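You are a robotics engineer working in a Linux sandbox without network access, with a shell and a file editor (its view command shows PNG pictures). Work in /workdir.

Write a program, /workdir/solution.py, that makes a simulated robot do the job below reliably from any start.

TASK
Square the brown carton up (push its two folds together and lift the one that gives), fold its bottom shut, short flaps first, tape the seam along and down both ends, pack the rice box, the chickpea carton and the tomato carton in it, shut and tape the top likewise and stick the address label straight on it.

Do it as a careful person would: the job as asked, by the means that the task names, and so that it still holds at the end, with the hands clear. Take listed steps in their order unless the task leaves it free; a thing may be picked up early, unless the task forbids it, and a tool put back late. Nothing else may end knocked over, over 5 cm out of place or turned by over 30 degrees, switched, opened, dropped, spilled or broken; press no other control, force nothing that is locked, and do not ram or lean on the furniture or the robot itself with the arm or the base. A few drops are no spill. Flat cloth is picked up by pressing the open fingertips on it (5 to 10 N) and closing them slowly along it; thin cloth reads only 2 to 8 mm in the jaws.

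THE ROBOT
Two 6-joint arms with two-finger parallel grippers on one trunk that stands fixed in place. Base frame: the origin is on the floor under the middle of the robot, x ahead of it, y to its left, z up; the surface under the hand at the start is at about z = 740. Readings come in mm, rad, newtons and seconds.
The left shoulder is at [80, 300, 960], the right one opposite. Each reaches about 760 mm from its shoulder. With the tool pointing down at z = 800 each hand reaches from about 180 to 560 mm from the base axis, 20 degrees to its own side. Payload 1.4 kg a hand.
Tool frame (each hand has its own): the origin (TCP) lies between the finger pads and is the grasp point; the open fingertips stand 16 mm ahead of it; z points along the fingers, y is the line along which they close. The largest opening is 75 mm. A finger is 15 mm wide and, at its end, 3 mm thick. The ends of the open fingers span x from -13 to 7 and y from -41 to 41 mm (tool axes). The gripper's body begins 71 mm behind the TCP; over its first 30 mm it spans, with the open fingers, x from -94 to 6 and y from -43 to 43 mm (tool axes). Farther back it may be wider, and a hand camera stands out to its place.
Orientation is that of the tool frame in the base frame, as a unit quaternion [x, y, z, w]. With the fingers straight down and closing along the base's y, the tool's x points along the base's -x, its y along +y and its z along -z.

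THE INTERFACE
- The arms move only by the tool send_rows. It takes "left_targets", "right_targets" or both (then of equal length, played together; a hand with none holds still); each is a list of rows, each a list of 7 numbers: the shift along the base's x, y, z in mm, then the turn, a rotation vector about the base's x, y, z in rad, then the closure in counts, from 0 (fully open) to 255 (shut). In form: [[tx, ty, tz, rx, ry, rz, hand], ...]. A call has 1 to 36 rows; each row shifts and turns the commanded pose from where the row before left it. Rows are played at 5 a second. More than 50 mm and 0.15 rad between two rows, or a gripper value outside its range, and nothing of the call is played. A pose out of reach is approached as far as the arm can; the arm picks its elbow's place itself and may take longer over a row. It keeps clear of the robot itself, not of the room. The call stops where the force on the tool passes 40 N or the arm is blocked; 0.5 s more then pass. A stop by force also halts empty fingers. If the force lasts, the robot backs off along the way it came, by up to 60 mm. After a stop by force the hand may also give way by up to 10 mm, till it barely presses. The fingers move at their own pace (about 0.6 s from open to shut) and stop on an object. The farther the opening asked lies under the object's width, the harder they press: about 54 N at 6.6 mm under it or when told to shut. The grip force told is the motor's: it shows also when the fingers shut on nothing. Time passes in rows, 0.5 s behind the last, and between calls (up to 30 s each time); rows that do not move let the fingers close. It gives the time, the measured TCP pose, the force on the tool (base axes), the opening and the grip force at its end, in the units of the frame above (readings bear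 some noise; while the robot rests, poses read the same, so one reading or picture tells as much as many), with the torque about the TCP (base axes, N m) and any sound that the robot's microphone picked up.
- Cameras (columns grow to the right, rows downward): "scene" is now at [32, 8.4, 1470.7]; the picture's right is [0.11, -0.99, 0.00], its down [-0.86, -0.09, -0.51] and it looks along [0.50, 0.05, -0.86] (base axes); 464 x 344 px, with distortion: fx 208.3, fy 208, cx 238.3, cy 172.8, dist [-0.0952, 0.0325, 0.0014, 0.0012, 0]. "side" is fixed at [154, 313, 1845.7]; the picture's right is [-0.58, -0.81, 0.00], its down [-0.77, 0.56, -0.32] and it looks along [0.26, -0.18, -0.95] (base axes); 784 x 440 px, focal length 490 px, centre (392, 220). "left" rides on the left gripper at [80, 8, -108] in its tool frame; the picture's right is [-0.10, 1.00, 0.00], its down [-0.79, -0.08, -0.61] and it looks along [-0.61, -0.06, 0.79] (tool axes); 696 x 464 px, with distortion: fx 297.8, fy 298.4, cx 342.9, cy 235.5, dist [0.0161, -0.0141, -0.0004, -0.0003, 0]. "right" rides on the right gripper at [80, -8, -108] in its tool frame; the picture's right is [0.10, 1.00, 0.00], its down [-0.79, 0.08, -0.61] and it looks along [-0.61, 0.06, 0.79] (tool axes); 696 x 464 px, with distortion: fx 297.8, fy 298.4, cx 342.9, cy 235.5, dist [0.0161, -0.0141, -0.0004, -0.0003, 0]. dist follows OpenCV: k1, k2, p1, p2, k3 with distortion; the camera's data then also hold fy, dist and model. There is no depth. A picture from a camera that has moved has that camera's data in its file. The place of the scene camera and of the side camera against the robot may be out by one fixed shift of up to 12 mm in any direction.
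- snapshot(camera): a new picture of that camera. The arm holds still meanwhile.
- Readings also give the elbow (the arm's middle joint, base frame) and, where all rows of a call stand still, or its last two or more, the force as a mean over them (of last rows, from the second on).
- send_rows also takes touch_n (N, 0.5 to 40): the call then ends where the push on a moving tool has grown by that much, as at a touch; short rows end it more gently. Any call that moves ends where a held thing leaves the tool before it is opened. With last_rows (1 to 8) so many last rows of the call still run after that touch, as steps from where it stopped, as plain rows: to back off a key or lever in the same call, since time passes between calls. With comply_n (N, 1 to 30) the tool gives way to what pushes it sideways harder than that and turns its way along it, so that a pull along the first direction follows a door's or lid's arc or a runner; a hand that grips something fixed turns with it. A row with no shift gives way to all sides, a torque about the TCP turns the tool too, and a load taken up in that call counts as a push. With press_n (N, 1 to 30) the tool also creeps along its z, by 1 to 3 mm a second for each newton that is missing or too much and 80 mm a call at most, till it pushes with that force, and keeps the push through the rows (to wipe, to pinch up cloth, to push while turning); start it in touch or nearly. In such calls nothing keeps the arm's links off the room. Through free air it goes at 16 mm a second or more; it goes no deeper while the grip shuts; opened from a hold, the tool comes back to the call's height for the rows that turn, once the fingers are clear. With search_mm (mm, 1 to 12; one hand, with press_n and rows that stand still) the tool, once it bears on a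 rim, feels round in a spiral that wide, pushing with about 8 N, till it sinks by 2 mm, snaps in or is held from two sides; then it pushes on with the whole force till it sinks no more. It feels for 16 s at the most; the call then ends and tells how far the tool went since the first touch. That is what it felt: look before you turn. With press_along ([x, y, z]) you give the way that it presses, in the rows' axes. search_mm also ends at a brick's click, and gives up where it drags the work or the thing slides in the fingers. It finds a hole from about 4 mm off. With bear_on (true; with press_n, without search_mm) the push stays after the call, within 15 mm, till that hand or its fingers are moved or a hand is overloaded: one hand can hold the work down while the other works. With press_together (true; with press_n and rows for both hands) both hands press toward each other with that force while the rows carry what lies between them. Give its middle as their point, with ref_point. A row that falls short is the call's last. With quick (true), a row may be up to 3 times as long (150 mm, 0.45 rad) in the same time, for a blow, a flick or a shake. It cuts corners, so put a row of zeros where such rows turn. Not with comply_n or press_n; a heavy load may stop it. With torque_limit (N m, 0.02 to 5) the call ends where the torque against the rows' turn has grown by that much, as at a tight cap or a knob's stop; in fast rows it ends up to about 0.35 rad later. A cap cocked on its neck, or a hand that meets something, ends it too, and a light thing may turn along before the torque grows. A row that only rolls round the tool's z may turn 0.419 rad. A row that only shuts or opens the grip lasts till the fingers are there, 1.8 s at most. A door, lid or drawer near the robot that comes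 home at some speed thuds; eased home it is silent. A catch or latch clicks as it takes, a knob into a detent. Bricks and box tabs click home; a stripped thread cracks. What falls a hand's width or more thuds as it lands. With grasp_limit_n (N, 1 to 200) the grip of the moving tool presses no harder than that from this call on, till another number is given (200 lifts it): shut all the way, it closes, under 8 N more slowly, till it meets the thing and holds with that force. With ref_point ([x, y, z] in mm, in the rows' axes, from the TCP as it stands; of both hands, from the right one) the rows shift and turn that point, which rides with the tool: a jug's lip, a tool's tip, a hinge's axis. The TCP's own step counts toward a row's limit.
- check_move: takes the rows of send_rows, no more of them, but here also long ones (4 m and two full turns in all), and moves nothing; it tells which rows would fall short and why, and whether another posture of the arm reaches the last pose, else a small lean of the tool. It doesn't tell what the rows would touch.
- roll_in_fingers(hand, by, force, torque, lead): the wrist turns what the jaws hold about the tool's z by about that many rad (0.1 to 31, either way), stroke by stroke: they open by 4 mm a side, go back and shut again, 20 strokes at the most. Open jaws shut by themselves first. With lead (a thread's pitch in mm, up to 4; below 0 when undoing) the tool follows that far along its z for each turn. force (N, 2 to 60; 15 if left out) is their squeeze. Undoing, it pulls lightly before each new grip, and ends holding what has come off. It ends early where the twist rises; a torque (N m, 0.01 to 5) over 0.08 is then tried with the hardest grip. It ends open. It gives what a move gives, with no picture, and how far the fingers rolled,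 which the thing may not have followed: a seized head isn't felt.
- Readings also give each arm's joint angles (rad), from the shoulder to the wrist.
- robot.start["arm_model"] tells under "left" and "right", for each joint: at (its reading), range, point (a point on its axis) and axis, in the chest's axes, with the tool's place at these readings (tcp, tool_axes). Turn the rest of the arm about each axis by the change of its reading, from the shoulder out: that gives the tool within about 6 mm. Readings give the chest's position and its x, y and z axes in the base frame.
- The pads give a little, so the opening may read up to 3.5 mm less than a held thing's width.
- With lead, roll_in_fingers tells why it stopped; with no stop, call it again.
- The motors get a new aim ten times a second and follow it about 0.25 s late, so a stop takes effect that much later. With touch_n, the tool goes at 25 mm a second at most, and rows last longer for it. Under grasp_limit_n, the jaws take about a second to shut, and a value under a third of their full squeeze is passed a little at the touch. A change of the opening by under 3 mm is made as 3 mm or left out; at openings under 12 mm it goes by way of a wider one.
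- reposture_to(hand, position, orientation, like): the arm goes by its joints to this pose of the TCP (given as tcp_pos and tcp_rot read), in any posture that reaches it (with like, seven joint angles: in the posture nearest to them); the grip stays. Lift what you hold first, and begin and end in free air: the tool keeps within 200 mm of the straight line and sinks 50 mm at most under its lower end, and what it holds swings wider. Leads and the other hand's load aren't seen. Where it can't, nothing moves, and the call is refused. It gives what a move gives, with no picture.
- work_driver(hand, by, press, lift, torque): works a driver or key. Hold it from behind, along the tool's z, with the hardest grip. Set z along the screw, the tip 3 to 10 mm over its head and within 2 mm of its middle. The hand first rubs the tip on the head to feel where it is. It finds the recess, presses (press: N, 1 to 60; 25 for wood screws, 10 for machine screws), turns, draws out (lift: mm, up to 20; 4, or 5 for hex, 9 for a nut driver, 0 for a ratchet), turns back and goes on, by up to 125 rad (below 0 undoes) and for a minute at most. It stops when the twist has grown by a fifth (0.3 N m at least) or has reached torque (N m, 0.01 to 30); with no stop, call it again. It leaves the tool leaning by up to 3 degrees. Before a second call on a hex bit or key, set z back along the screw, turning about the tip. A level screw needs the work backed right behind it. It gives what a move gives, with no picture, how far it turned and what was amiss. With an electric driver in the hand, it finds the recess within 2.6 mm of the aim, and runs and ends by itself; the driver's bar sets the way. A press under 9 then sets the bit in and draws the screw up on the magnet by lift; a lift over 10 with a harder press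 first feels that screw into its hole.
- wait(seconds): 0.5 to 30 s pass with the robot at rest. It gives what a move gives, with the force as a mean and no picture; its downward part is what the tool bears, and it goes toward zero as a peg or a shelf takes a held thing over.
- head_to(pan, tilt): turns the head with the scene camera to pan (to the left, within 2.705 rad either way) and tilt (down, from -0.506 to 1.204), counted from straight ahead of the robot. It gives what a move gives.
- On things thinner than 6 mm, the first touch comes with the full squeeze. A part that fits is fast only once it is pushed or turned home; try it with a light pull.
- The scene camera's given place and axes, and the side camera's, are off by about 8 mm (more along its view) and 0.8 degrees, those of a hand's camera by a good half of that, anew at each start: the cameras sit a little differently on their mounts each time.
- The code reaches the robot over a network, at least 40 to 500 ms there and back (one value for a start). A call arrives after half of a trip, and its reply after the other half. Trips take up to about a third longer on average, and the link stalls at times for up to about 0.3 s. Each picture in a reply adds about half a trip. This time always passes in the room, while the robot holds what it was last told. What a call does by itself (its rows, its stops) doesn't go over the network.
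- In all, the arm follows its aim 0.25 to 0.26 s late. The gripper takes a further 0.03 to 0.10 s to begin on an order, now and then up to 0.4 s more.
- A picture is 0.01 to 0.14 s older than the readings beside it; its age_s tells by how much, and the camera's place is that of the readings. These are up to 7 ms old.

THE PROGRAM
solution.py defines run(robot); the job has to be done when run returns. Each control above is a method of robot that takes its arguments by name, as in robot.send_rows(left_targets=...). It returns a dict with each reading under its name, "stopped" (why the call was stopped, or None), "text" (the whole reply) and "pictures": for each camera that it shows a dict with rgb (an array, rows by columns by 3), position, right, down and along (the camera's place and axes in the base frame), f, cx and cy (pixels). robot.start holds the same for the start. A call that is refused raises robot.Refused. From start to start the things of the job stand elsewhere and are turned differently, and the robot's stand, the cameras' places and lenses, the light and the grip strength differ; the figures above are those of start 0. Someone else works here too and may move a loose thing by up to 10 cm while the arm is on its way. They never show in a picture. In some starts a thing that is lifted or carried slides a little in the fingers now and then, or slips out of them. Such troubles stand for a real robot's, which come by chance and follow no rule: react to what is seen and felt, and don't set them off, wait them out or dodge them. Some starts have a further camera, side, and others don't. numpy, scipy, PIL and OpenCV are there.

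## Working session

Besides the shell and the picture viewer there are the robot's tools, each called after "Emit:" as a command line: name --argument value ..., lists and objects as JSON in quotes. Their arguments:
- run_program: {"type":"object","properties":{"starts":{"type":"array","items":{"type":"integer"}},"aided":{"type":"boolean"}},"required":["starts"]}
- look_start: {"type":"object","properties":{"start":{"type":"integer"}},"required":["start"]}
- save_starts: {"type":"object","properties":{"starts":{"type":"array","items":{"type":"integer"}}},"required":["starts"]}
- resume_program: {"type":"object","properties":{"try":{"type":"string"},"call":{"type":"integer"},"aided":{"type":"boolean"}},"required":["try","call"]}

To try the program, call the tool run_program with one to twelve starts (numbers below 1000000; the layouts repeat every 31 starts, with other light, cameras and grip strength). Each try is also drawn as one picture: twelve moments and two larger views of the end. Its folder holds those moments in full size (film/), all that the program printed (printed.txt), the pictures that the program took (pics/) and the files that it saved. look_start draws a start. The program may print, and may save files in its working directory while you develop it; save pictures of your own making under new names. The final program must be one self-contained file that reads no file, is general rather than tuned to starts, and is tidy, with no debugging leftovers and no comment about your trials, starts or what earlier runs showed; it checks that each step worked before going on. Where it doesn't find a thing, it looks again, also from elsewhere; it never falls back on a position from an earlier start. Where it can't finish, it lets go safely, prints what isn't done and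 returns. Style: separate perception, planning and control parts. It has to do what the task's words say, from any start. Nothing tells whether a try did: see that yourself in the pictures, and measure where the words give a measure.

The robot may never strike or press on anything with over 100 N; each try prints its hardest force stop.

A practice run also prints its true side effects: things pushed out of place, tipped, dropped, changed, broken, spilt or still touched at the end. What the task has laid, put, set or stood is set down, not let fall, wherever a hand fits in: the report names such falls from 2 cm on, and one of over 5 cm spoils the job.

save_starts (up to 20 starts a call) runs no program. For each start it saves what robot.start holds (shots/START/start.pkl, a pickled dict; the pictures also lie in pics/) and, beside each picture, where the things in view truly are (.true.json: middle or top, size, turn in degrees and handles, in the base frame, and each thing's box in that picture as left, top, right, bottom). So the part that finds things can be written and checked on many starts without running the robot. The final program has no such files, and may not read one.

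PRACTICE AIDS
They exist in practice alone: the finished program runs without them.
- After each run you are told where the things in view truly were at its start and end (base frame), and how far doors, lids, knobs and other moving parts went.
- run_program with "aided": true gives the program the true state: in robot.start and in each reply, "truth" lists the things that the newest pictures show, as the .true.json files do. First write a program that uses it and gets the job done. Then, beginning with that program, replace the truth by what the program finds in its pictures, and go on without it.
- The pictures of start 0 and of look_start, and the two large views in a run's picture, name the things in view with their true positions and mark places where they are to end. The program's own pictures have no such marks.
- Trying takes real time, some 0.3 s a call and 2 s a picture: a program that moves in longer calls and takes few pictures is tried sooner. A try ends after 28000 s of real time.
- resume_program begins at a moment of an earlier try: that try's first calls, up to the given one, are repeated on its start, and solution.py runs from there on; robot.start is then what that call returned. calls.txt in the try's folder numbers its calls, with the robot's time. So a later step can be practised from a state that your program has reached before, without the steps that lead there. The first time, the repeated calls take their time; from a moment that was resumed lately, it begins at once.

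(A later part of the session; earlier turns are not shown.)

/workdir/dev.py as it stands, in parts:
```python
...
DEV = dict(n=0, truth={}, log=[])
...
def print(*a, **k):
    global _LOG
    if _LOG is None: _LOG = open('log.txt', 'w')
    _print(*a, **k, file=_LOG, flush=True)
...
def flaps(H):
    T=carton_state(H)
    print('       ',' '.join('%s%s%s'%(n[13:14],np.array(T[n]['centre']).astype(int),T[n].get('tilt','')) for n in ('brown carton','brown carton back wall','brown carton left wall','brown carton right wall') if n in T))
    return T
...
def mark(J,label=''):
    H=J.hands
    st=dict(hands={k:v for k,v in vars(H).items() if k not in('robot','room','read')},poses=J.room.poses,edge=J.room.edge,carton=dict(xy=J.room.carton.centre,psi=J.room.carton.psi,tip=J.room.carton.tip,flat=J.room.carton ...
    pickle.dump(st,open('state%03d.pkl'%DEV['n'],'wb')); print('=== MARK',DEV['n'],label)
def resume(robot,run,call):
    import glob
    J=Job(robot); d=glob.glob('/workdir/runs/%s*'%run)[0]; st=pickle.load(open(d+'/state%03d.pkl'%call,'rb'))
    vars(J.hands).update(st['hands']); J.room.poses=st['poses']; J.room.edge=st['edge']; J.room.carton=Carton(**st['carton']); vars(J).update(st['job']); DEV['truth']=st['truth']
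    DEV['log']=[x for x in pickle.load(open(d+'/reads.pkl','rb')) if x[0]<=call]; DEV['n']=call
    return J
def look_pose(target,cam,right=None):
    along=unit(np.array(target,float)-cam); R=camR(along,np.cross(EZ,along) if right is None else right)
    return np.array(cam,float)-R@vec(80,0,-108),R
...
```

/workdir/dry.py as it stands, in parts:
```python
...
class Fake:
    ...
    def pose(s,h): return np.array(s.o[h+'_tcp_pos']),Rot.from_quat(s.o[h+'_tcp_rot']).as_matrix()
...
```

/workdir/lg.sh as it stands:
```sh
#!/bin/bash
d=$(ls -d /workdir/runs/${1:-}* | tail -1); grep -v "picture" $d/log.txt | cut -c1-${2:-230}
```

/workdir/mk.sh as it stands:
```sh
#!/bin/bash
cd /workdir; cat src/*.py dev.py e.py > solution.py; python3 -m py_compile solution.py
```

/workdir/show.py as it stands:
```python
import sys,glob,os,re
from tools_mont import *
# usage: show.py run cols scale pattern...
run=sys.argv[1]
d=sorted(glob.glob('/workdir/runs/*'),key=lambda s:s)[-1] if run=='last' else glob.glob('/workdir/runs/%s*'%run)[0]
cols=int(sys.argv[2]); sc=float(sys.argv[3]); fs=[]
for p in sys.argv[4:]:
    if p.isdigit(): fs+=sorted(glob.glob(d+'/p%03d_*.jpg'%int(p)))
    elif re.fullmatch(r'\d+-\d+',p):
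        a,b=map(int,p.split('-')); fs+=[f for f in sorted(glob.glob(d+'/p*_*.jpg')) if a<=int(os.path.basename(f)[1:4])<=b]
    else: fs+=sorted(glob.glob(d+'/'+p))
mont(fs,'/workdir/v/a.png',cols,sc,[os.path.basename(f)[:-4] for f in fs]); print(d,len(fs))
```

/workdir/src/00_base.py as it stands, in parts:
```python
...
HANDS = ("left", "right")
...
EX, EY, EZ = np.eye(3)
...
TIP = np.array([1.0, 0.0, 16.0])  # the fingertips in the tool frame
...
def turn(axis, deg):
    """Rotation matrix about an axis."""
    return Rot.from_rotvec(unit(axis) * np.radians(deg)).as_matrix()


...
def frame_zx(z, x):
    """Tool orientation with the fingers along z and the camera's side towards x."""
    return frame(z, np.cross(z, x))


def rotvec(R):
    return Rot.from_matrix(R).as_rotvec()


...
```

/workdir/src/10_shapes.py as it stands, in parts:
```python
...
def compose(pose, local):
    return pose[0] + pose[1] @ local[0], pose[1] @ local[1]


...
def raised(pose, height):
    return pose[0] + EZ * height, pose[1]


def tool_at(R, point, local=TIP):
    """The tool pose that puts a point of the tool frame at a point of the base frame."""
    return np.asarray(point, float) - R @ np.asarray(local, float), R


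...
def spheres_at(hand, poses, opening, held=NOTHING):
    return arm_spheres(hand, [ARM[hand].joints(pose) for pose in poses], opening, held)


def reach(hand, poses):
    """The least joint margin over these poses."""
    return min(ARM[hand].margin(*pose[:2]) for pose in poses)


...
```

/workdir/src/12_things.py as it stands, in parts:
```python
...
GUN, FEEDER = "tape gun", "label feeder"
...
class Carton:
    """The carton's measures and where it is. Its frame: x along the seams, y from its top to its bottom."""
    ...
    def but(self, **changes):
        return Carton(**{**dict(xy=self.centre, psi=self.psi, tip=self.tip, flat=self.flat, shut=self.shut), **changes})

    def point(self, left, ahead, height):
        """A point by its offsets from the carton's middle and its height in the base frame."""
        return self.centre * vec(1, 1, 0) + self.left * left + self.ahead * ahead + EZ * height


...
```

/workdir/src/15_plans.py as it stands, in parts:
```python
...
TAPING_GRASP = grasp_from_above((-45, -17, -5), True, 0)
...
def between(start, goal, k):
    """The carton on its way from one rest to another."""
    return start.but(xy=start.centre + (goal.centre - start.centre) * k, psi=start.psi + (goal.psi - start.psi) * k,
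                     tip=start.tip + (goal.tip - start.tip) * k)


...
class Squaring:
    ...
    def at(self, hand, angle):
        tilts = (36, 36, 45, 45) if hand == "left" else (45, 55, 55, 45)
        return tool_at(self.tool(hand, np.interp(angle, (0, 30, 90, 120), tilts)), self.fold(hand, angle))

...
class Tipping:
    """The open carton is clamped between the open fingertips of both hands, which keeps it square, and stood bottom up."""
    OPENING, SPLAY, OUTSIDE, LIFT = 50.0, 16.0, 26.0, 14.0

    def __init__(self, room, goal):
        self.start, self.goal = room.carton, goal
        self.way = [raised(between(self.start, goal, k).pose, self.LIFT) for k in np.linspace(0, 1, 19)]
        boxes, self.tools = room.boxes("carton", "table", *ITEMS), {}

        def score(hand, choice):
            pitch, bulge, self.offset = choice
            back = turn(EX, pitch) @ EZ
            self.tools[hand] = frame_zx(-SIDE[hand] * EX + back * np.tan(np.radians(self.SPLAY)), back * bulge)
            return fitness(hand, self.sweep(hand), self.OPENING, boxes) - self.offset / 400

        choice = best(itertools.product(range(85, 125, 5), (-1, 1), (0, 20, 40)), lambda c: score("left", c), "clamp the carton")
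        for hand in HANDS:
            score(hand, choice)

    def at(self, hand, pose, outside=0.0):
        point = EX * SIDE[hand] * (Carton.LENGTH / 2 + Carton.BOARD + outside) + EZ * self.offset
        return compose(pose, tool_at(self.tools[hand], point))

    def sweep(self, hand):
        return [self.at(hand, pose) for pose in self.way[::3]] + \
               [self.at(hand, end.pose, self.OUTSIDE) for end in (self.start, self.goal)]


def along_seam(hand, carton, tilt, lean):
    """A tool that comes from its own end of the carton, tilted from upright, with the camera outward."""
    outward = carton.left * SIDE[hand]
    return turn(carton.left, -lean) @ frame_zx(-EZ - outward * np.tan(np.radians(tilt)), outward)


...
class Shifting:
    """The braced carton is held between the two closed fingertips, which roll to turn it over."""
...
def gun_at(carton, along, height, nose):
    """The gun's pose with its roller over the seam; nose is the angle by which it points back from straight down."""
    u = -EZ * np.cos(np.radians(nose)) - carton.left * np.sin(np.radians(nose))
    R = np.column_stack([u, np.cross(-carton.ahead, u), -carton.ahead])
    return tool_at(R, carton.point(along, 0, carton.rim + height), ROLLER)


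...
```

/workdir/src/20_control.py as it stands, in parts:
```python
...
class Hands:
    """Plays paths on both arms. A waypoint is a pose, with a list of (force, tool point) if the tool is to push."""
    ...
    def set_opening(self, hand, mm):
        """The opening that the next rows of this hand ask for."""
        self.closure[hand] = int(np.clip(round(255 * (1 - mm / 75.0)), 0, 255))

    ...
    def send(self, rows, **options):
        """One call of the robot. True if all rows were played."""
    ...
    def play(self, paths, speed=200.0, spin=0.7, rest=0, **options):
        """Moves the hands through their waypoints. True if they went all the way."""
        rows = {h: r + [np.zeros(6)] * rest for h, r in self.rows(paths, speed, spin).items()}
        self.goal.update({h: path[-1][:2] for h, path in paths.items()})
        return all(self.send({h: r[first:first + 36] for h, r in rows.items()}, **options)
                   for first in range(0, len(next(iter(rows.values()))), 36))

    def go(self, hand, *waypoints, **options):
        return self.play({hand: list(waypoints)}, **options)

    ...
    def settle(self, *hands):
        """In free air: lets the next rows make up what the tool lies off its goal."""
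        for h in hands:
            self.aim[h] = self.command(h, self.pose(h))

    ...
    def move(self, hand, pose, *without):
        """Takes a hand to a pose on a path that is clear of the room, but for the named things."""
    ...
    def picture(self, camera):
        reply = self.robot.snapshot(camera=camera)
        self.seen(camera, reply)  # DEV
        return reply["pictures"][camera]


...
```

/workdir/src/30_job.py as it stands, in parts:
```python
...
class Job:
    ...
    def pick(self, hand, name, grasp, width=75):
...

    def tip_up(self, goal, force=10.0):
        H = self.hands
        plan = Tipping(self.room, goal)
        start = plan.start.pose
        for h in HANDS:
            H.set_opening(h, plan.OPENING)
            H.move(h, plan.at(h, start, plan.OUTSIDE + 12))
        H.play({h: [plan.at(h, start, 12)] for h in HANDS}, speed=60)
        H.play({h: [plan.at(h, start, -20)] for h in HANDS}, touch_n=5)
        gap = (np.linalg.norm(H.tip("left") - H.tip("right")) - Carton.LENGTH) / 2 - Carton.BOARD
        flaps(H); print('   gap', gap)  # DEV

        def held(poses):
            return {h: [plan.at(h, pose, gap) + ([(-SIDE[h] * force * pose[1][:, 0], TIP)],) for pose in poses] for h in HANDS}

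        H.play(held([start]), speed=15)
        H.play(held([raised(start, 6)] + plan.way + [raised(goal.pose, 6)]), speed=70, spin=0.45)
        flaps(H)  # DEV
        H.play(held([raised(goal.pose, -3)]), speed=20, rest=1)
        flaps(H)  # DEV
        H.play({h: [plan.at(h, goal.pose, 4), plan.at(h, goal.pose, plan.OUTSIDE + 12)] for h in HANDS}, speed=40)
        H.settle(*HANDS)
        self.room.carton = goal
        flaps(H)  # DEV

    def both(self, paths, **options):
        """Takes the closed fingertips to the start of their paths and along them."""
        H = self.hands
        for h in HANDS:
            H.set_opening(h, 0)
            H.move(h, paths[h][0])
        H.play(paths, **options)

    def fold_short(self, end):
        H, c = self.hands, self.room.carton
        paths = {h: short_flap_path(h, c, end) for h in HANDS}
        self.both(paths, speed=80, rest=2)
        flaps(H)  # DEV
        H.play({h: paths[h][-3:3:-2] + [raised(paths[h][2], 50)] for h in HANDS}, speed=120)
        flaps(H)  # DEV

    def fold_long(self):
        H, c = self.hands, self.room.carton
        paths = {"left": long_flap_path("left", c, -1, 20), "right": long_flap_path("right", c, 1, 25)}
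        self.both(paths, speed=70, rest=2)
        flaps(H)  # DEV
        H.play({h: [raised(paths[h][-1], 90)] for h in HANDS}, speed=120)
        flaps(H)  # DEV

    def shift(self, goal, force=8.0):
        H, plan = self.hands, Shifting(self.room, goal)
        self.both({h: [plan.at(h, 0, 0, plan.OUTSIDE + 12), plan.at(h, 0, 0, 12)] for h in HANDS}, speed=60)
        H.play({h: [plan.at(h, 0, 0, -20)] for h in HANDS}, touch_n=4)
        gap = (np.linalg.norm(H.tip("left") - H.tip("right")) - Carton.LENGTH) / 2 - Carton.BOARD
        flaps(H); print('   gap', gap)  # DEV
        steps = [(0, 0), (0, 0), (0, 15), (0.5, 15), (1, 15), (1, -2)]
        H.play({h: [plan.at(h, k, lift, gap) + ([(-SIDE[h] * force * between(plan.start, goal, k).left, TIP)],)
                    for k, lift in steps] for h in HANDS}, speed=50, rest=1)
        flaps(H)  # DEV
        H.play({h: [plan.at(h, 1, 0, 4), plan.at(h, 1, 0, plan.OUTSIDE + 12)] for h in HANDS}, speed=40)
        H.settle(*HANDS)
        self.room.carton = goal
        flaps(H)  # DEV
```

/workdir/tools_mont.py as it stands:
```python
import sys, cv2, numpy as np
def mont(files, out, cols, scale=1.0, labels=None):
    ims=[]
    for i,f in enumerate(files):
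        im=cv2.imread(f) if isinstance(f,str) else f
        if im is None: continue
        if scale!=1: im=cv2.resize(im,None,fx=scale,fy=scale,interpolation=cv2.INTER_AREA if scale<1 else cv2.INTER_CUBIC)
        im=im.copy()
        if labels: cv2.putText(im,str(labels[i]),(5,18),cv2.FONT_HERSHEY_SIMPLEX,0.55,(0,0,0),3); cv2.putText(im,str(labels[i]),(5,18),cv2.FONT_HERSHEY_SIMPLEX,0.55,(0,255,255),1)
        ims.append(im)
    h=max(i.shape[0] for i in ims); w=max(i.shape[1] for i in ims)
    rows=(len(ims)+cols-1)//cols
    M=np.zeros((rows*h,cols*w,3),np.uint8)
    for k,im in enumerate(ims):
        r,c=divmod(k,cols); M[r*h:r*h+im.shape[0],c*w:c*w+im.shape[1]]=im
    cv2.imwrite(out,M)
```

```bash
cd /workdir && python3 - <<'E'
import re
s=open('src/30_job.py').read()
a=s.index('    def tip_up'); b=s.index('    def both')
s=s[:a]+'''    def tip_up(self, goal, force=10.0):
        H = self.hands
        plan = Tipping(self.room, goal)
        start = plan.start.pose
        for h in HANDS:
            H.set_opening(h, plan.OPENING)
            H.move(h, plan.at(h, start, plan.OUTSIDE + 12))
        H.play({h: [plan.at(h, start, 8)] for h in HANDS}, speed=60)
        flaps(H)  # DEV
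        H.carry([start] * 8 + [raised(start, 7)] + plan.way + [raised(goal.pose, k) for k in (8, 2, -2, -2)], force)
        flaps(H)  # DEV
        H.play({h: [plan.at(h, goal.pose, 4), plan.at(h, goal.pose, plan.OUTSIDE + 12)] for h in HANDS}, speed=40)
        H.settle(*HANDS)
        self.room.carton = goal
        flaps(H)  # DEV

'''+s[b:]
open('src/30_job.py','w').write(s)
s=open('src/20_control.py').read()
s=s.replace('''    def go(self, hand''','''    def carry(self, poses, force):
        """Both hands press on what is between them and take it through these poses, one to a row."""
        rows = [np.concatenate([b[0] - a[0], rotvec(b[1] @ a[1].T)]) for a, b in zip(poses, poses[1:])]
        middle = poses[0][0] - self.pose("right")[0]
        return self.send({h: rows for h in HANDS}, press_n=force, press_together=True, ref_point=middle.tolist())

    def go(self, hand''')
open('src/20_control.py','w').write(s)
s=open('src/15_plans.py').read()
s=s.replace("OPENING, SPLAY, OUTSIDE, LIFT = 50.0, 16.0, 26.0, 14.0","OPENING, SPLAY, OUTSIDE, LIFT = 60.0, 12.0, 26.0, 14.0")
open('src/15_plans.py','w').write(s)
E
cat > e.py <<'E'
def exp(robot):
    J=resume(robot,'031_start20',65); H=J.hands; room=J.room
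    x0=472.0
    J.tip_up(Carton((x0,0),90,tip=90)); J.eyes.find_carton(); mark(J,'tipped')
    if DEV['last_truth']['brown carton inside']['centre'][2]<850: return
    J.fold_short(145); J.eyes.find_carton(); mark(J,'short')
    H.picture('scene')
E
./mk.sh; cat dry.py; python3 dry.py 20 031_start20 65 | tail -30
```

```text
# kinematic dry run of solution.py
import sys,os,pickle,json,glob,numpy as np
src=open('/workdir/solution.py').read()
os.makedirs('/tmp/dry',exist_ok=True); os.chdir('/tmp/dry')
G={'__name__':'sol'}; exec(compile(src,'solution.py','exec'),G)
Rot=G['Rot']; Box=G['Box']; turn=G['turn']; EZ=G['EZ']; vec=G['vec']
def truth(i):
    T={}
    for f in glob.glob(f'/workdir/shots/{i}/pics/*.true.json'):
        for t in json.load(open(f))['things']: T[t['name']]=t
    return T
class Fake:
    class Refused(Exception): pass
    def __init__(s,i,state=None):
        s.start=pickle.load(open(f'/workdir/shots/{i}/start.pkl','rb')); s.T=truth(i); s.start['truth']=list(s.T.values())
        if state: s.start.update(state)
        for o in os.environ.get('OBS','').split():
            n,v=o.split(':'); v=[float(x) for x in v.split(',')]
            for k,t in s.T.items():
                if n in k: t['centre'][:2]=v[:2]; t['yaw']=v[2]
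        s.o={k:v for k,v in s.start.items() if k not in('pictures',)}; s.n=0
        s.M={h:G['ArmModel'](h) for h in G['HANDS']}; T=s.T
        s.obs={n[:4]:Box(T[n]['centre'],T[n]['size'],T[n]['yaw']) for n in('rice box','chickpea carton','tomato carton')}
        l=T['address label']; Rl=turn(EZ,l['yaw']); s.obs['feeder']=Box(np.array(l['centre'])+Rl[:,1]*26-EZ*38,[120,118,75],l['yaw'])
        if 'red tape gun' in T:
            g=T['red tape gun']; Rg=turn(EZ,g['yaw']); gc=np.array(g['centre'])
            s.obs['roll']=Box(gc+Rg@vec(36,7.5,0),[100,100,58],Rg); s.obs['handle']=Box(gc+Rg@vec(-89,-17,0),[128,24,36],Rg)
        s.obs['table']=Box([800,0,640],[1100,2000,200],0); s.obs['beam']=Box([0,0,835],[260,900,80],0)
    def pose(s,h): return np.array(s.o[h+'_tcp_pos']),Rot.from_quat(s.o[h+'_tcp_rot']).as_matrix()
    def send_rows(s,left_targets=None,right_targets=None,**k):
        s.n+=1; rows={h:r for h,r in(('left',left_targets),('right',right_targets)) if r}; worst={}; s.o['stopped']=None; s.o['text']=''
        for i in range(len(next(iter(rows.values())))):
            sp={}
            for h in G['HANDS']:
                p,R=s.pose(h)
                if h in rows:
                    r=rows[h][i]; assert np.linalg.norm(r[:3])<=50 and np.linalg.norm(r[3:6])<=0.15 or k.get('quick')
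                    r=np.array(r); ref=s.pose('right')[0]+k['ref_point'] if 'ref_point' in k and i==0 and h=='left' else locals().get('ref')
                    if 'ref_point' in k: p=ref+Rot.from_rotvec(r[3:6]).as_matrix()@(p-ref); ref=ref+(r[:3] if h=='right' else 0)
                    p=p+r[:3]; R=Rot.from_rotvec(r[3:6]).as_matrix()@R
                    s.o[h+'_opening']=max(75*(1-r[6]/255),24 if 'grasp_limit_n' in k else 0)
                sp[h]=G['spheres_at'](h,[(p,R)],s.o[h+'_opening'])[0]
                if h in rows:
                    low=np.min(sp[h][:,2]-sp[h][:,3])-740
                    if 'touch_n' in k and low<0 and r[2]<0: p=p-EZ*low; s.o['stopped']='touch'; sp[h]=G['spheres_at'](h,[(p,R)],s.o[h+'_opening'])[0]
                    s.o[h+'_tcp_pos']=list(p); s.o[h+'_tcp_rot']=list(Rot.from_matrix(R).as_quat())
                    q,m=s.M[h].solve(p,R)
                    if m<0.03 and m<worst.get(h+' REACH',(9,))[0]: worst[h+' REACH']=(round(m,2),i,np.round(q,2).tolist(),np.round(p).tolist())
                    for n,b in list(s.obs.items())[3:4]+list(s.obs.items())[-2:]:
                        c=G['clearance'](sp[h],[b])
                        if c<(-1 if n=='table' else 5) and c<worst.get(h+' '+n,(99,))[0]: worst[h+' '+n]=(round(c),i)
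            g=G['gap_between'](sp['left'],sp['right'])
            if g<15 and g<worst.get('hands',(99,))[0]: worst['hands']=(round(g),i)
            if s.o['stopped']: break
        s.o['clock']+=0.2*i+0.7
        if worst: print(s.n,str(worst).replace('np.float64',''))
        return dict(s.o)
    def snapshot(s,camera):
        s.n+=1; return dict(truth=list(s.T.values()),pictures={camera:s.start['pictures'][camera]},text='',stopped=None)
    def __getattr__(s,n):
        def f(**k): s.n+=1; return dict(s.o)
        return f
state=None
if len(sys.argv)>3:
    state=[x for x in pickle.load(open(glob.glob('/workdir/runs/%s*'%sys.argv[2])[0]+'/reads.pkl','rb')) if x[0]<=int(sys.argv[3])][-1][1]
r=Fake(int(sys.argv[1]),state); G['run'](r); print('calls',r.n,'t',r.o['clock']); os.system("grep -v -e '^ *[0-9]* t' -e picture -e 'bbf' -e '^ *$' -e '^        ' log.txt")
    best clamp the carton 0.76 (105, 1, 0)
=== MARK 73 tipped
Traceback (most recent call last):
  File "solution.py", line 1022, in run
  File "solution.py", line 1028, in exp
    if DEV['last_truth']['brown carton inside']['centre'][2]<850: return
       ~~~~~~~~~~~~~~~~~~~~~~~~~~~~~~~~~~~~~~~~^^^^^^^^^^
KeyError: 'centre'
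7 {'left REACH': ((0.03), 5, [0.07, 0.97, 1.21, 1.51, 0.24, 1.86], [473.0, 177.0, 880.0]), 'right REACH': ((0.03), 5, [-0.07, 0.97, 1.21, 1.51, 2.9, -1.86], [473.0, -177.0, 880.0])}
calls 8 t 125.5
```

```bash
cd /workdir && cat > t11.py <<'E'
import glob
exec(''.join(open(f).read() for f in sorted(glob.glob('src/[01]*.py'))))
for x0 in (430,450,470,490,510,530):
  for splay in (10,16,20):
    out=[]
    for bulge in (-1,1):
        res=[]
        for pitch in range(70,150,5):
            back=turn(EX,pitch)@EZ
            R=frame_zx(-EX+back*np.tan(np.radians(splay)),back*bulge)
            c=Carton((x0,0),90); g=c.but(tip=90)
            P=[compose(raised(between(c,g,k).pose,14),tool_at(R,EX*123.5)) for k in np.linspace(0,1,7)]+[compose(e.pose,tool_at(R,EX*(123.5+30))) for e in (c,g)]
            res.append((round(reach('left',P),2),pitch,round(spheres_at('left',P,60)[...,2].min()-740-30)))
        out.append(max(res))
    print(x0,splay,str(out).replace('np.float64',''))
E
python3 t11.py
```

```text
430 10 [((0.06), 120, -12), ((0.06), 110, 24)]
430 16 [((0.15), 120, -7), ((0.09), 115, 29)]
430 20 [((0.22), 115, -1), ((0.12), 115, 30)]
450 10 [((0.06), 115, -8), ((0.06), 105, 21)]
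450 16 [((0.15), 115, -4), ((0.13), 110, 26)]
450 20 [((0.22), 110, 2), ((0.1), 110, 27)]
470 10 [((0.06), 110, -3), ((0.06), 105, 21)]
470 16 [((0.15), 110, 0), ((0.07), 110, 26)]
470 20 [((0.22), 105, 6), ((0.1), 110, 27)]
490 10 [((0.05), 105, 2), ((0.07), 100, 19)]
490 16 [((0.15), 105, 4), ((0.11), 105, 23)]
490 20 [((0.22), 105, 6), ((0.11), 105, 24)]
510 10 [((0.05), 100, 7), ((0.04), 95, 17)]
510 16 [((0.15), 100, 9), ((0.09), 100, 20)]
510 20 [((0.22), 100, 10), ((0.05), 105, 24)]
530 10 [((0.06), 95, 12), ((0.05), 95, 17)]
530 16 [((0.16), 95, 13), ((0.06), 100, 20)]
530 20 [((0.23), 95, 13), ((0.1), 100, 21)]
```

```bash
cd /workdir && sed -i 's/OPENING, SPLAY, OUTSIDE, LIFT = 60.0, 12.0/OPENING, SPLAY, OUTSIDE, LIFT = 60.0, 14.0/; s/itertools.product(range(85, 125, 5), (-1, 1), (0, 20, 40))/itertools.product(range(85, 125, 5), (-1,), (0, 20, 40))/' src/15_plans.py && sed -i "s/\['brown carton inside'\]\['centre'\]\[2\]<850/['brown carton inside']['top'][2]<850/" e.py && ./mk.sh && python3 dry.py 20 031_start20 65 | tail -30
```

```text
    best clamp the carton 0.82 (110, -1, 0)
=== MARK 73 tipped
calls 8 t 120.69999999999999
```

Emit:
resume_program --try "031_start20" --call 65 --aided true

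```text
start 20: the program ran to its end; ended at 149 s after 19 calls; force stops 0; side effects: none; picture: runs/032_start20/film.png
truly, at the start (base frame, mm): brown carton middle [498.0, -26.0, 742.0], turned -85.0 degrees; rice box middle [381.0, 338.0, 760.0], turned 3.0 degrees; brown carton inside top [454.0, -30.0, 828.0], turned -85.0 degrees; chickpea carton middle [424.0, 209.0, 761.0], turned 163.0 degrees; tomato carton middle [335.0, -531.0, 759.0], turned 114.0 degrees; address label middle [658.0, 221.0, 815.0], turned -88.0 degrees; brown carton back bottom flap middle [419.0, -203.0, 752.0], turned to 0.0 degrees (shut 90.0, open 0.0); brown carton front bottom flap middle [405.0, -34.0, 742.0], turned to 0.0 degrees (shut 90.0, open 0.0); brown carton left bottom flap middle [406.0, 2.0, 749.0], turned to 0.0 degrees (shut 90.0, open 0.0); brown carton back wall middle [512.0, -195.0, 752.0], turned to 178.0 degrees (shut 90.0, open 0.0); brown carton left wall middle [496.0, 9.0, 749.0], turned to 2.0 degrees (shut 90.0, open 0.0); brown carton left top flap middle [585.0, 16.0, 749.0], turned to 0.0 degrees (shut 90.0, open 0.0); brown carton back top flap middle [606.0, -188.0, 752.0], turned to 0.0 degrees (shut 90.0, open 0.0); label feeder middle [684.0, 222.0, 777.0], turned -88.0 degrees; brown carton front top flap middle [592.0, -19.0, 742.0], turned to 0.0 degrees (shut 90.0, open 0.0); red tape gun middle [556.0, -405.0, 769.0], turned 7.0 degrees
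truly, at the end (base frame, mm): brown carton middle [391.0, 0.0, 876.0], turned -89.0 degrees; rice box middle [381.0, 338.0, 760.0], turned 3.0 degrees; brown carton inside top [478.0, 2.0, 921.0], turned -89.0 degrees; chickpea carton middle [538.0, 338.0, 761.0], turned 136.0 degrees; tomato carton middle [335.0, -531.0, 759.0], turned 114.0 degrees; address label middle [658.0, 221.0, 815.0], turned -88.0 degrees; brown carton right bottom flap middle [481.0, -81.0, 931.0], turned to 79.6 degrees (shut 90.0, open 0.0); brown carton left bottom flap middle [475.0, 78.0, 933.0], turned to 76.7 degrees (shut 90.0, open 0.0); brown carton right wall middle [481.0, -123.0, 876.0], turned to 87.8 degrees (shut 90.0, open 0.0); brown carton left wall middle [476.0, 120.0, 876.0], turned to 87.8 degrees (shut 90.0, open 0.0); brown carton front bottom flap middle [390.0, 0.0, 970.0], turned to -1.1 degrees (shut 90.0, open 0.0); brown carton back bottom flap middle [566.0, -3.0, 970.0], turned to -1.5 degrees (shut 90.0, open 0.0); brown carton back wall middle [565.0, -3.0, 876.0], turned to 92.2 degrees (shut 90.0, open 0.0); brown carton left top flap middle [476.0, 119.0, 787.0], turned to 1.2 degrees (shut 90.0, open 0.0); brown carton back top flap middle [564.0, -3.0, 783.0], turned to 0.7 degrees (shut 90.0, open 0.0); brown carton front top flap middle [391.0, 0.0, 783.0], turned to -0.1 degrees (shut 90.0, open 0.0)
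truly, parts that move: brown carton back bottom flap turns from 90 (shut) to 0 (open) degrees: 0 at the start, -1.5 to 0 on the way, -1.5 at the end; brown carton front bottom flap turns from 90 (shut) to 0 (open) degrees: 0 at the start, -1.1 to 0.2 on the way, -1.1 at the end; brown carton left bottom flap turns from 90 (shut) to 0 (open) degrees: 0 at the start, 0 to 144.4 on the way, 76.7 at the end; brown carton back wall turns from 90 (shut) to 0 (open) degrees: 178 at the start, 45 to 178 on the way, 92.2 at the end; brown carton left wall turns from 90 (shut) to 0 (open) degrees: 2 at the start, 2 to 135 on the way, 87.8 at the end; brown carton left top flap turns from 90 (shut) to 0 (open) degrees: 0 at the start, 0 to 5.3 on the way, 1.2 at the end; brown carton back top flap turns from 90 (shut) to 0 (open) degrees: 0 at the start, -2.4 to 0.7 on the way, 0.7 at the end; brown carton front top flap turns from 90 (shut) to 0 (open) degrees: 0 at the start, -0.1 to 0.2 on the way, -0.1 at the end
```

```bash
cd /workdir && ./lg.sh 032 230; python3 show.py 032 3 0.6 '*_side.jpg'; ls runs/032*/
```

```text
    best clamp the carton 0.82 (110, -1, 0)
 66 t109.1 | l [489 146 829] e[-0.7 0.3 0.7] r[0 0 0] F[-1 0 0] o59.7 
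 67 t112.5 | r [477 -208 829] e[0.2 -1.1 0.2] r[0 0 0] F[-1 -1 1] o60.0 
 68 t113.6 | l [488 116 829] e[0.6 -0.3 0.2] r[0 0 0] F[-1 1 2] o59.7 | r [478 -178 829] e[0.2 -0.1 1.1] r[0 0 0] F[0 -1 1] o60.0 
     bbf=0 btf=-1 bw=104 fbf=0 ftf=0 lbf=0 ltf=1 lw=75 rbf=0 rtf=0 | inside [442  -9 828] y-92 t | 
        [487 -10 742]0 b[485 -53 910] l[491  90 826]
 70 t120.6 | l [474 136 873] e[0. 0. 0.] r[0 0 0] F[1 13 -1] o59.7 | r [478 -138 878] e[0. 0. 0.] r[0 0 0] F[1 -12 -1] o59.8 
     btf=0 bw=91 fbf=0 ftf=0 lbf=0 ltf=1 lw=88 rbf=0 rtf=0 rw=88 | inside [486   1 926] y-89 t | 
        [399  -3 881]90 b[573  -2 881] l[483 119 876] r[ 489 -124  886]
 72 t122.9 | l [473 177 878] e[-0.3 -5.9 2.4] r[-1 1 0] F[-1 0 1] o59.7 | r [473 -177 878] e[-3.1 7.6 -3. ] r[0 1 1] F[-2 1 0] o60.0 
     bbf=0 btf=0 bw=92 fbf=0 lbf=0 ltf=1 lw=87 rbf=0 rtf=0 rw=87 | inside [477   2 921] y-89 t | 
        [391   1 876]90 b[564  -3 876] l[475 120 876] r[ 480 -123  876]
     bbf=0 btf=0 bw=92 fbf=0 lbf=0 ltf=1 lw=87 rbf=0 rtf=0 rw=87 | inside [477   2 921] y-89 t | 
   carton [477.5  -1.5 875.5] 91.0 was [472.    0.  875.5] 90
=== MARK 74 tipped
 75 t131.2 | l [473 174 979] e[-0.9 0.6 -2. ] r[0 0 0] F[-1 0 0] o0.0 
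 76 t132.2 | l [473 155 989] e[-0.4 0.1 -3. ] r[0 0 0] F[2 1 1] o0.0 
 77 t140.3 | r [481 -184 961] e[-0.4 -1. -0.7] r[0 0 0] F[2 0 0] o0.0 
 78 t141.7 | r [479 -158 989] e[0.1 -2.1 -0. ] r[0 0 0] F[-2 1 0] o0.0 
 79 t146.1 | l [473 88 887] e[3. -8.6 6.4] r[-2 -1 -1] F[0 -2 2] o0.0 | r [476 -91 887] e[3.6 9.6 4.6] r[2 -1 1] F[-1 1 1] o0.0 
     bbf=-1 btf=0 bw=92 fbf=-1 ftf=0 lbf=144 ltf=1 lw=87 rbf=149 | inside [478   2 921] y-89 t | 
        [391   0 876]90 b[565  -3 876] l[476 120 876]
 81 t148.8 | l [474 123 1043] e[-0.3 -0.1 1.6] r[0 0 0] F[2 0 0] o0.0 | r [478 -126 1043] e[0.2 0.8 -1.5] r[0 0 0] F[-2 0 -1] o0.0 
     bbf=-1 btf=0 bw=92 fbf=-1 ftf=0 lbf=76 ltf=1 lw=87 rbf=79 | inside [478   2 921] y-89 t | 
        [391   0 876]90 b[565  -3 876] l[476 120 876]
     bbf=-1 btf=0 bw=92 fbf=-1 ftf=0 lbf=76 ltf=1 lw=87 rbf=79 | inside [478   2 921] y-89 t | 
   carton [478.   -1.5 875.5] 91.0 was [477.5  -1.5 875.5] 91.0
=== MARK 83 short
/workdir/runs/032_start20 7
calls.txt
film
film.png
log.txt
p069_side.jpg
p069_side.pkl
p071_side.jpg
p071_side.pkl
p073_side.jpg
p073_side.pkl
p074_side.jpg
p074_side.pkl
p080_side.jpg
p080_side.pkl
p082_side.jpg
p082_side.pkl
p083_side.jpg
p083_side.pkl
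p084_scene.jpg
p084_scene.pkl
pics
printed.txt
reads.pkl
solution.py
state074.pkl
state083.pkl
```

View /workdir/v/a.png

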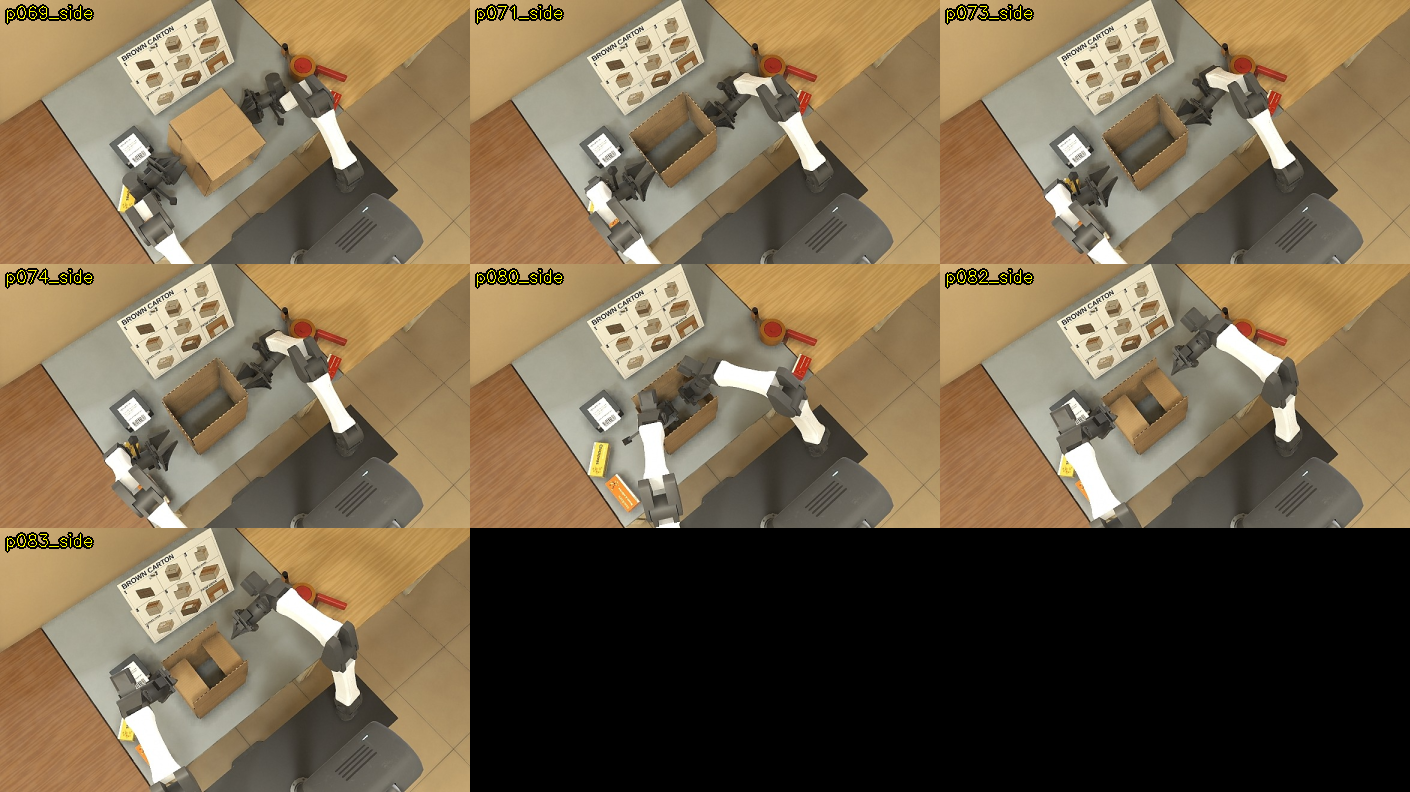

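```bash
cd /workdir
python3 - <<'E'
s=open('src/30_job.py').read()
a=s.index('    def shift(self, goal')
s=s[:a]+'''    def shift(self, goal, force=6.0):
        H, plan = self.hands, Shifting(self.room, goal)
        self.both({h: [plan.at(h, 0, 0, plan.OUTSIDE + 12), plan.at(h, 0, 0, 8)] for h in HANDS}, speed=60)
        way = [raised(between(plan.start, goal, k).pose, 14) for k in np.linspace(0, 1, 10)]
        H.carry([plan.start.pose] * 8 + [raised(plan.start.pose, 7)] + way + [raised(goal.pose, k) for k in (8, 2, -3, -6)], force)
        flaps(H)  # DEV
        H.play({h: [plan.at(h, 1, -4, 8), plan.at(h, 1, 0, plan.OUTSIDE + 12)] for h in HANDS}, speed=40)
        H.settle(*HANDS)
        self.room.carton = goal
        flaps(H)  # DEV

    def hold_seam(self, along=92.0):
        H, c = self.hands, self.room.carton
        R = along_seam("left", c, 40, 0)
        at = lambda height: tool_at(R, c.point(along, 0, c.rim + height))
        H.set_opening("left", 75)
        H.move("left", at(110))
        H.go("left", at(70), at(10), speed=80)
        H.go("left", at(-15), touch_n=5)
        flaps(H)  # DEV
        H.go("left", H.pose("left") + ([(-EZ * 7, TIP)],), speed=30)
        flaps(H)  # DEV
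'''
s=s.replace("[raised(goal.pose, k) for k in (8, 2, -2, -2)]","[raised(goal.pose, k) for k in (8, 2, -3, -6)]")
open('src/30_job.py','w').write(s)
E
cat > e.py <<'E'
def exp(robot):
    J=resume(robot,'032_start20',83); H=J.hands; room=J.room
    J.shift(Carton((472,-70),104,tip=90)); J.eyes.find_carton(); mark(J,'shifted')
    J.fold_long(); J.eyes.find_carton(); mark(J,'long')
    H.picture('scene')
    J.pick('right',GUN,TAPING_GRASP); mark(J,'gun')
    c=room.carton
    H.move('right',compose(gun_at(c,-175,-40,-8),TAPING_GRASP)); 
    H.move('left',look_pose(c.point(-150,0,c.rim),c.point(120,-40,c.rim+200)))
    H.picture('left'); H.picture('right'); H.picture('scene'); DEV['watch']=('red tape gun',); mark(J,'ready')
    J.hold_seam(); mark(J,'held')
    H.picture('left'); H.picture('scene')
E
./mk.sh; python3 dry.py 20 032_start20 83 | tail -30
```

```text
=== MARK 90 shifted
=== MARK 96 long
=== MARK 102 gun
=== MARK 107 ready
=== MARK 113 held
9 {'right REACH': ((0.02), 16, [0.18, 0.99, 0.53, 1.27, 2.55, -1.67], [588.0, -87.0, 986.0])}
10 {'right REACH': ((0.02), 0, [0.18, 0.99, 0.53, 1.27, 2.55, -1.67], [588.0, -87.0, 986.0])}
21 {'left REACH': ((-0.75), 10, [-0.75, 0.97, 0.24, 1.67, 1.46, 0.41], [445.0, -62.0, 1048.0])}
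25 {'left REACH': ((-0.39), 0, [-0.74, 0.97, 0.24, 1.6, 1.44, 0.43], [437.0, -50.0, 1033.0])}
calls 32 t 208.0
```

```bash
cd /workdir && sed -i 's/R = along_seam("left", c, 40, 0)/R = along_seam("left", c, 52, 0)/; s/H.move("left", at(110))/H.move("left", at(85), "carton")/' src/30_job.py && sed -i "s/look_pose(c.point(-150,0,c.rim),c.point(120,-40,c.rim+200))/look_pose(c.point(-150,0,c.rim),c.point(150,-120,c.rim+190))/" e.py && ./mk.sh && python3 dry.py 20 032_start20 83 | tail
```

```text
=== MARK 90 shifted
=== MARK 96 long
=== MARK 102 gun
=== MARK 107 ready
=== MARK 113 held
9 {'right REACH': ((0.02), 16, [0.18, 0.99, 0.53, 1.27, 2.55, -1.67], [588.0, -87.0, 986.0])}
10 {'right REACH': ((0.02), 0, [0.18, 0.99, 0.53, 1.27, 2.55, -1.67], [588.0, -87.0, 986.0])}
21 {'left REACH': ((-0.1), 11, [-0.81, 0.89, 0.24, 1.63, 1.52, 0.13], [386.0, -46.0, 1049.0])}
25 {'left REACH': ((-0.03), 0, [-0.79, 0.86, 0.31, 1.49, 1.49, 0.16], [404.0, -56.0, 1051.0])}
calls 32 t 208.20000000000002
```

Emit:
resume_program --try "032_start20" --call 83 --aided true

```text
start 20: the program ran to its end; ended at 182 s after 11 calls; force stops 1, the hardest at 40 N; side effects: none; picture: runs/033_start20/film.png
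truly, at the start (base frame, mm): brown carton middle [498.0, -26.0, 742.0], turned -85.0 degrees; rice box middle [381.0, 338.0, 760.0], turned 3.0 degrees; brown carton inside top [454.0, -30.0, 828.0], turned -85.0 degrees; chickpea carton middle [424.0, 209.0, 761.0], turned 163.0 degrees; tomato carton middle [335.0, -531.0, 759.0], turned 114.0 degrees; address label middle [658.0, 221.0, 815.0], turned -88.0 degrees; brown carton back bottom flap middle [419.0, -203.0, 752.0], turned to 0.0 degrees (shut 90.0, open 0.0); brown carton front bottom flap middle [405.0, -34.0, 742.0], turned to 0.0 degrees (shut 90.0, open 0.0); brown carton left bottom flap middle [406.0, 2.0, 749.0], turned to 0.0 degrees (shut 90.0, open 0.0); brown carton back wall middle [512.0, -195.0, 752.0], turned to 178.0 degrees (shut 90.0, open 0.0); brown carton left wall middle [496.0, 9.0, 749.0], turned to 2.0 degrees (shut 90.0, open 0.0); brown carton left top flap middle [585.0, 16.0, 749.0], turned to 0.0 degrees (shut 90.0, open 0.0); brown carton back top flap middle [606.0, -188.0, 752.0], turned to 0.0 degrees (shut 90.0, open 0.0); label feeder middle [684.0, 222.0, 777.0], turned -88.0 degrees; brown carton front top flap middle [592.0, -19.0, 742.0], turned to 0.0 degrees (shut 90.0, open 0.0); red tape gun middle [556.0, -405.0, 769.0], turned 7.0 degrees
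truly, at the end (base frame, mm): brown carton middle [414.0, -92.0, 876.0], turned -66.0 degrees; rice box middle [381.0, 338.0, 760.0], turned 3.0 degrees; brown carton inside top [494.0, -57.0, 921.0], turned -66.0 degrees; chickpea carton middle [538.0, 338.0, 761.0], turned 136.0 degrees; tomato carton middle [335.0, -531.0, 759.0], turned 114.0 degrees; address label middle [658.0, 221.0, 815.0], turned -88.0 degrees; brown carton back bottom flap middle [577.0, -27.0, 970.0], turned to -1.4 degrees (shut 90.0, open 0.0); brown carton front bottom flap middle [414.0, -92.0, 970.0], turned to -1.0 degrees (shut 90.0, open 0.0); brown carton right bottom flap middle [529.0, -131.0, 922.0], turned to 91.2 degrees (shut 90.0, open 0.0); brown carton back wall middle [576.0, -27.0, 876.0], turned to 92.3 degrees (shut 90.0, open 0.0); brown carton right wall middle [545.0, -171.0, 876.0], turned to 87.7 degrees (shut 90.0, open 0.0); brown carton left bottom flap middle [461.0, 13.0, 934.0], turned to 76.2 degrees (shut 90.0, open 0.0); brown carton left wall middle [445.0, 52.0, 876.0], turned to 87.7 degrees (shut 90.0, open 0.0); brown carton back top flap middle [575.0, -28.0, 783.0], turned to 1.3 degrees (shut 90.0, open 0.0); brown carton front top flap middle [414.0, -92.0, 783.0], turned to -0.4 degrees (shut 90.0, open 0.0); brown carton left top flap middle [446.0, 51.0, 787.0], turned to 1.1 degrees (shut 90.0, open 0.0)
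truly, parts that move: brown carton back bottom flap turns from 90 (shut) to 0 (open) degrees: 0 at the start, -1.5 to 0 on the way, -1.4 at the end; brown carton front bottom flap turns from 90 (shut) to 0 (open) degrees: 0 at the start, -1.1 to 0.2 on the way, -1 at the end; brown carton left bottom flap turns from 90 (shut) to 0 (open) degrees: 0 at the start, 0 to 144.4 on the way, 76.2 at the end; brown carton back wall turns from 90 (shut) to 0 (open) degrees: 178 at the start, 91.3 to 178 on the way, 92.3 at the end; brown carton left wall turns from 90 (shut) to 0 (open) degrees: 2 at the start, 2 to 88.7 on the way, 87.7 at the end; brown carton left top flap turns from 90 (shut) to 0 (open) degrees: 0 at the start, 0 to 1.2 on the way, 1.1 at the end; brown carton back top flap turns from 90 (shut) to 0 (open) degrees: 0 at the start, -1.2 to 1.5 on the way, 1.3 at the end; brown carton front top flap turns from 90 (shut) to 0 (open) degrees: 0 at the start, -0.6 to 0.2 on the way, -0.4 at the end
```

```bash
cd /workdir && ./lg.sh 033 260; python3 show.py 033 3 0.6 '*_side.jpg' 'film/11*'
```

```text
 84 t153.2 | l [471 174 895] e[-0.8 0.1 2.7] r[0 -1 0] F[1 0 0] o0.0 
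 85 t157.0 | r [477 -177 895] e[0.6 0.7 1. ] r[0 0 0] F[0 0 0] o0.0 
 86 t158.4 | l [471 142 895] e[-0.4 -1. -1.8] r[0 0 0] F[1 0 0] o0.0 | r [476 -145 895] e[-0.8 -0.2 -2.7] r[0 0 0] F[1 0 0] o0.0 
 87 t163.4 | l [436 52 884] e[0. 0. 0.] r[0 0 0] F[-1 5 2] o0.0 | r [511 -201 880] e[0. 0. 0.] r[0 0 0] F[0 -6 1] o0.0 
     bbf=-1 btf=1 bw=92 fbf=-1 ftf=0 lbf=76 ltf=1 lw=87 rbf=79 rtf=0 rw=87 | inside [477 -70 921] y-73 t | 
        [394 -95 876]90 b[562 -52 876] l[444  43 876] r[ 513 -190  876]
 89 t165.8 | l [425 100 895] e[-0. -7.9 3.8] r[-2 -1 -1] F[0 0 1] o0.0 | r [510 -242 895] e[-10.5 12.7  6.6] r[4 3 1] F[-2 1 -1] o0.0 
     bbf=-1 btf=1 bw=92 fbf=-1 ftf=0 lbf=76 ltf=1 lw=87 rbf=79 rtf=0 rw=87 | inside [470 -62 921] y-74 t | 
        [387 -86 876]90 b[556 -45 876] l[438  52 876] r[ 504 -183  876]
     bbf=-1 btf=1 bw=92 fbf=-1 ftf=0 lbf=76 ltf=1 lw=87 rbf=79 rtf=0 rw=87 | inside [470 -62 921] y-74 t | 
   carton [471.  -65.5 875.5] 106.0 was [472.  -70.  875.5] 104
=== MARK 91 shifted
 92 t176.1 | l [348 -55 987] e[-0.1 0.7 0.6] r[0 0 0] F[0 1 0] o0.0 
 93 t181.1 | r [603 -84 989] e[0. 0. 0.] r[0 0 0] F[-18 -2 -9] o0.0 right OUT: row 21 (row 21: the arm can't take that pose from this posture; short by 11.0 mm and 0.035 rad)
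 94 t182.0 | r [599 -84 974] e[0. 0. 0.] r[0 0 0] F[0 -2 0] o0.0 stopped in row 1 (right hand): FORCE 40 N
Traceback (most recent call last):
  File "solution.py", line 1030, in run
    try: exp(robot)
         ~~~^^^^^^^
  File "solution.py", line 1035, in exp
    J.fold_long(); J.eyes.find_carton(); mark(J,'long')
    ~~~~~~~~~~~^^
  File "solution.py", line 894, in fold_long
    self.both(paths, speed=70, rest=2)
    ~~~~~~~~~^^^^^^^^^^^^^^^^^^^^^^^^^
  File "solution.py", line 880, in both
    H.move(h, paths[h][0])
    ~~~~~~^^^^^^^^^^^^^^^^
  File "solution.py", line 708, in move
    raise Failure("the %s hand was held up on its way" % hand)
<run_path>.Failure: the right hand was held up on its way

/workdir/runs/033_start20 4
```

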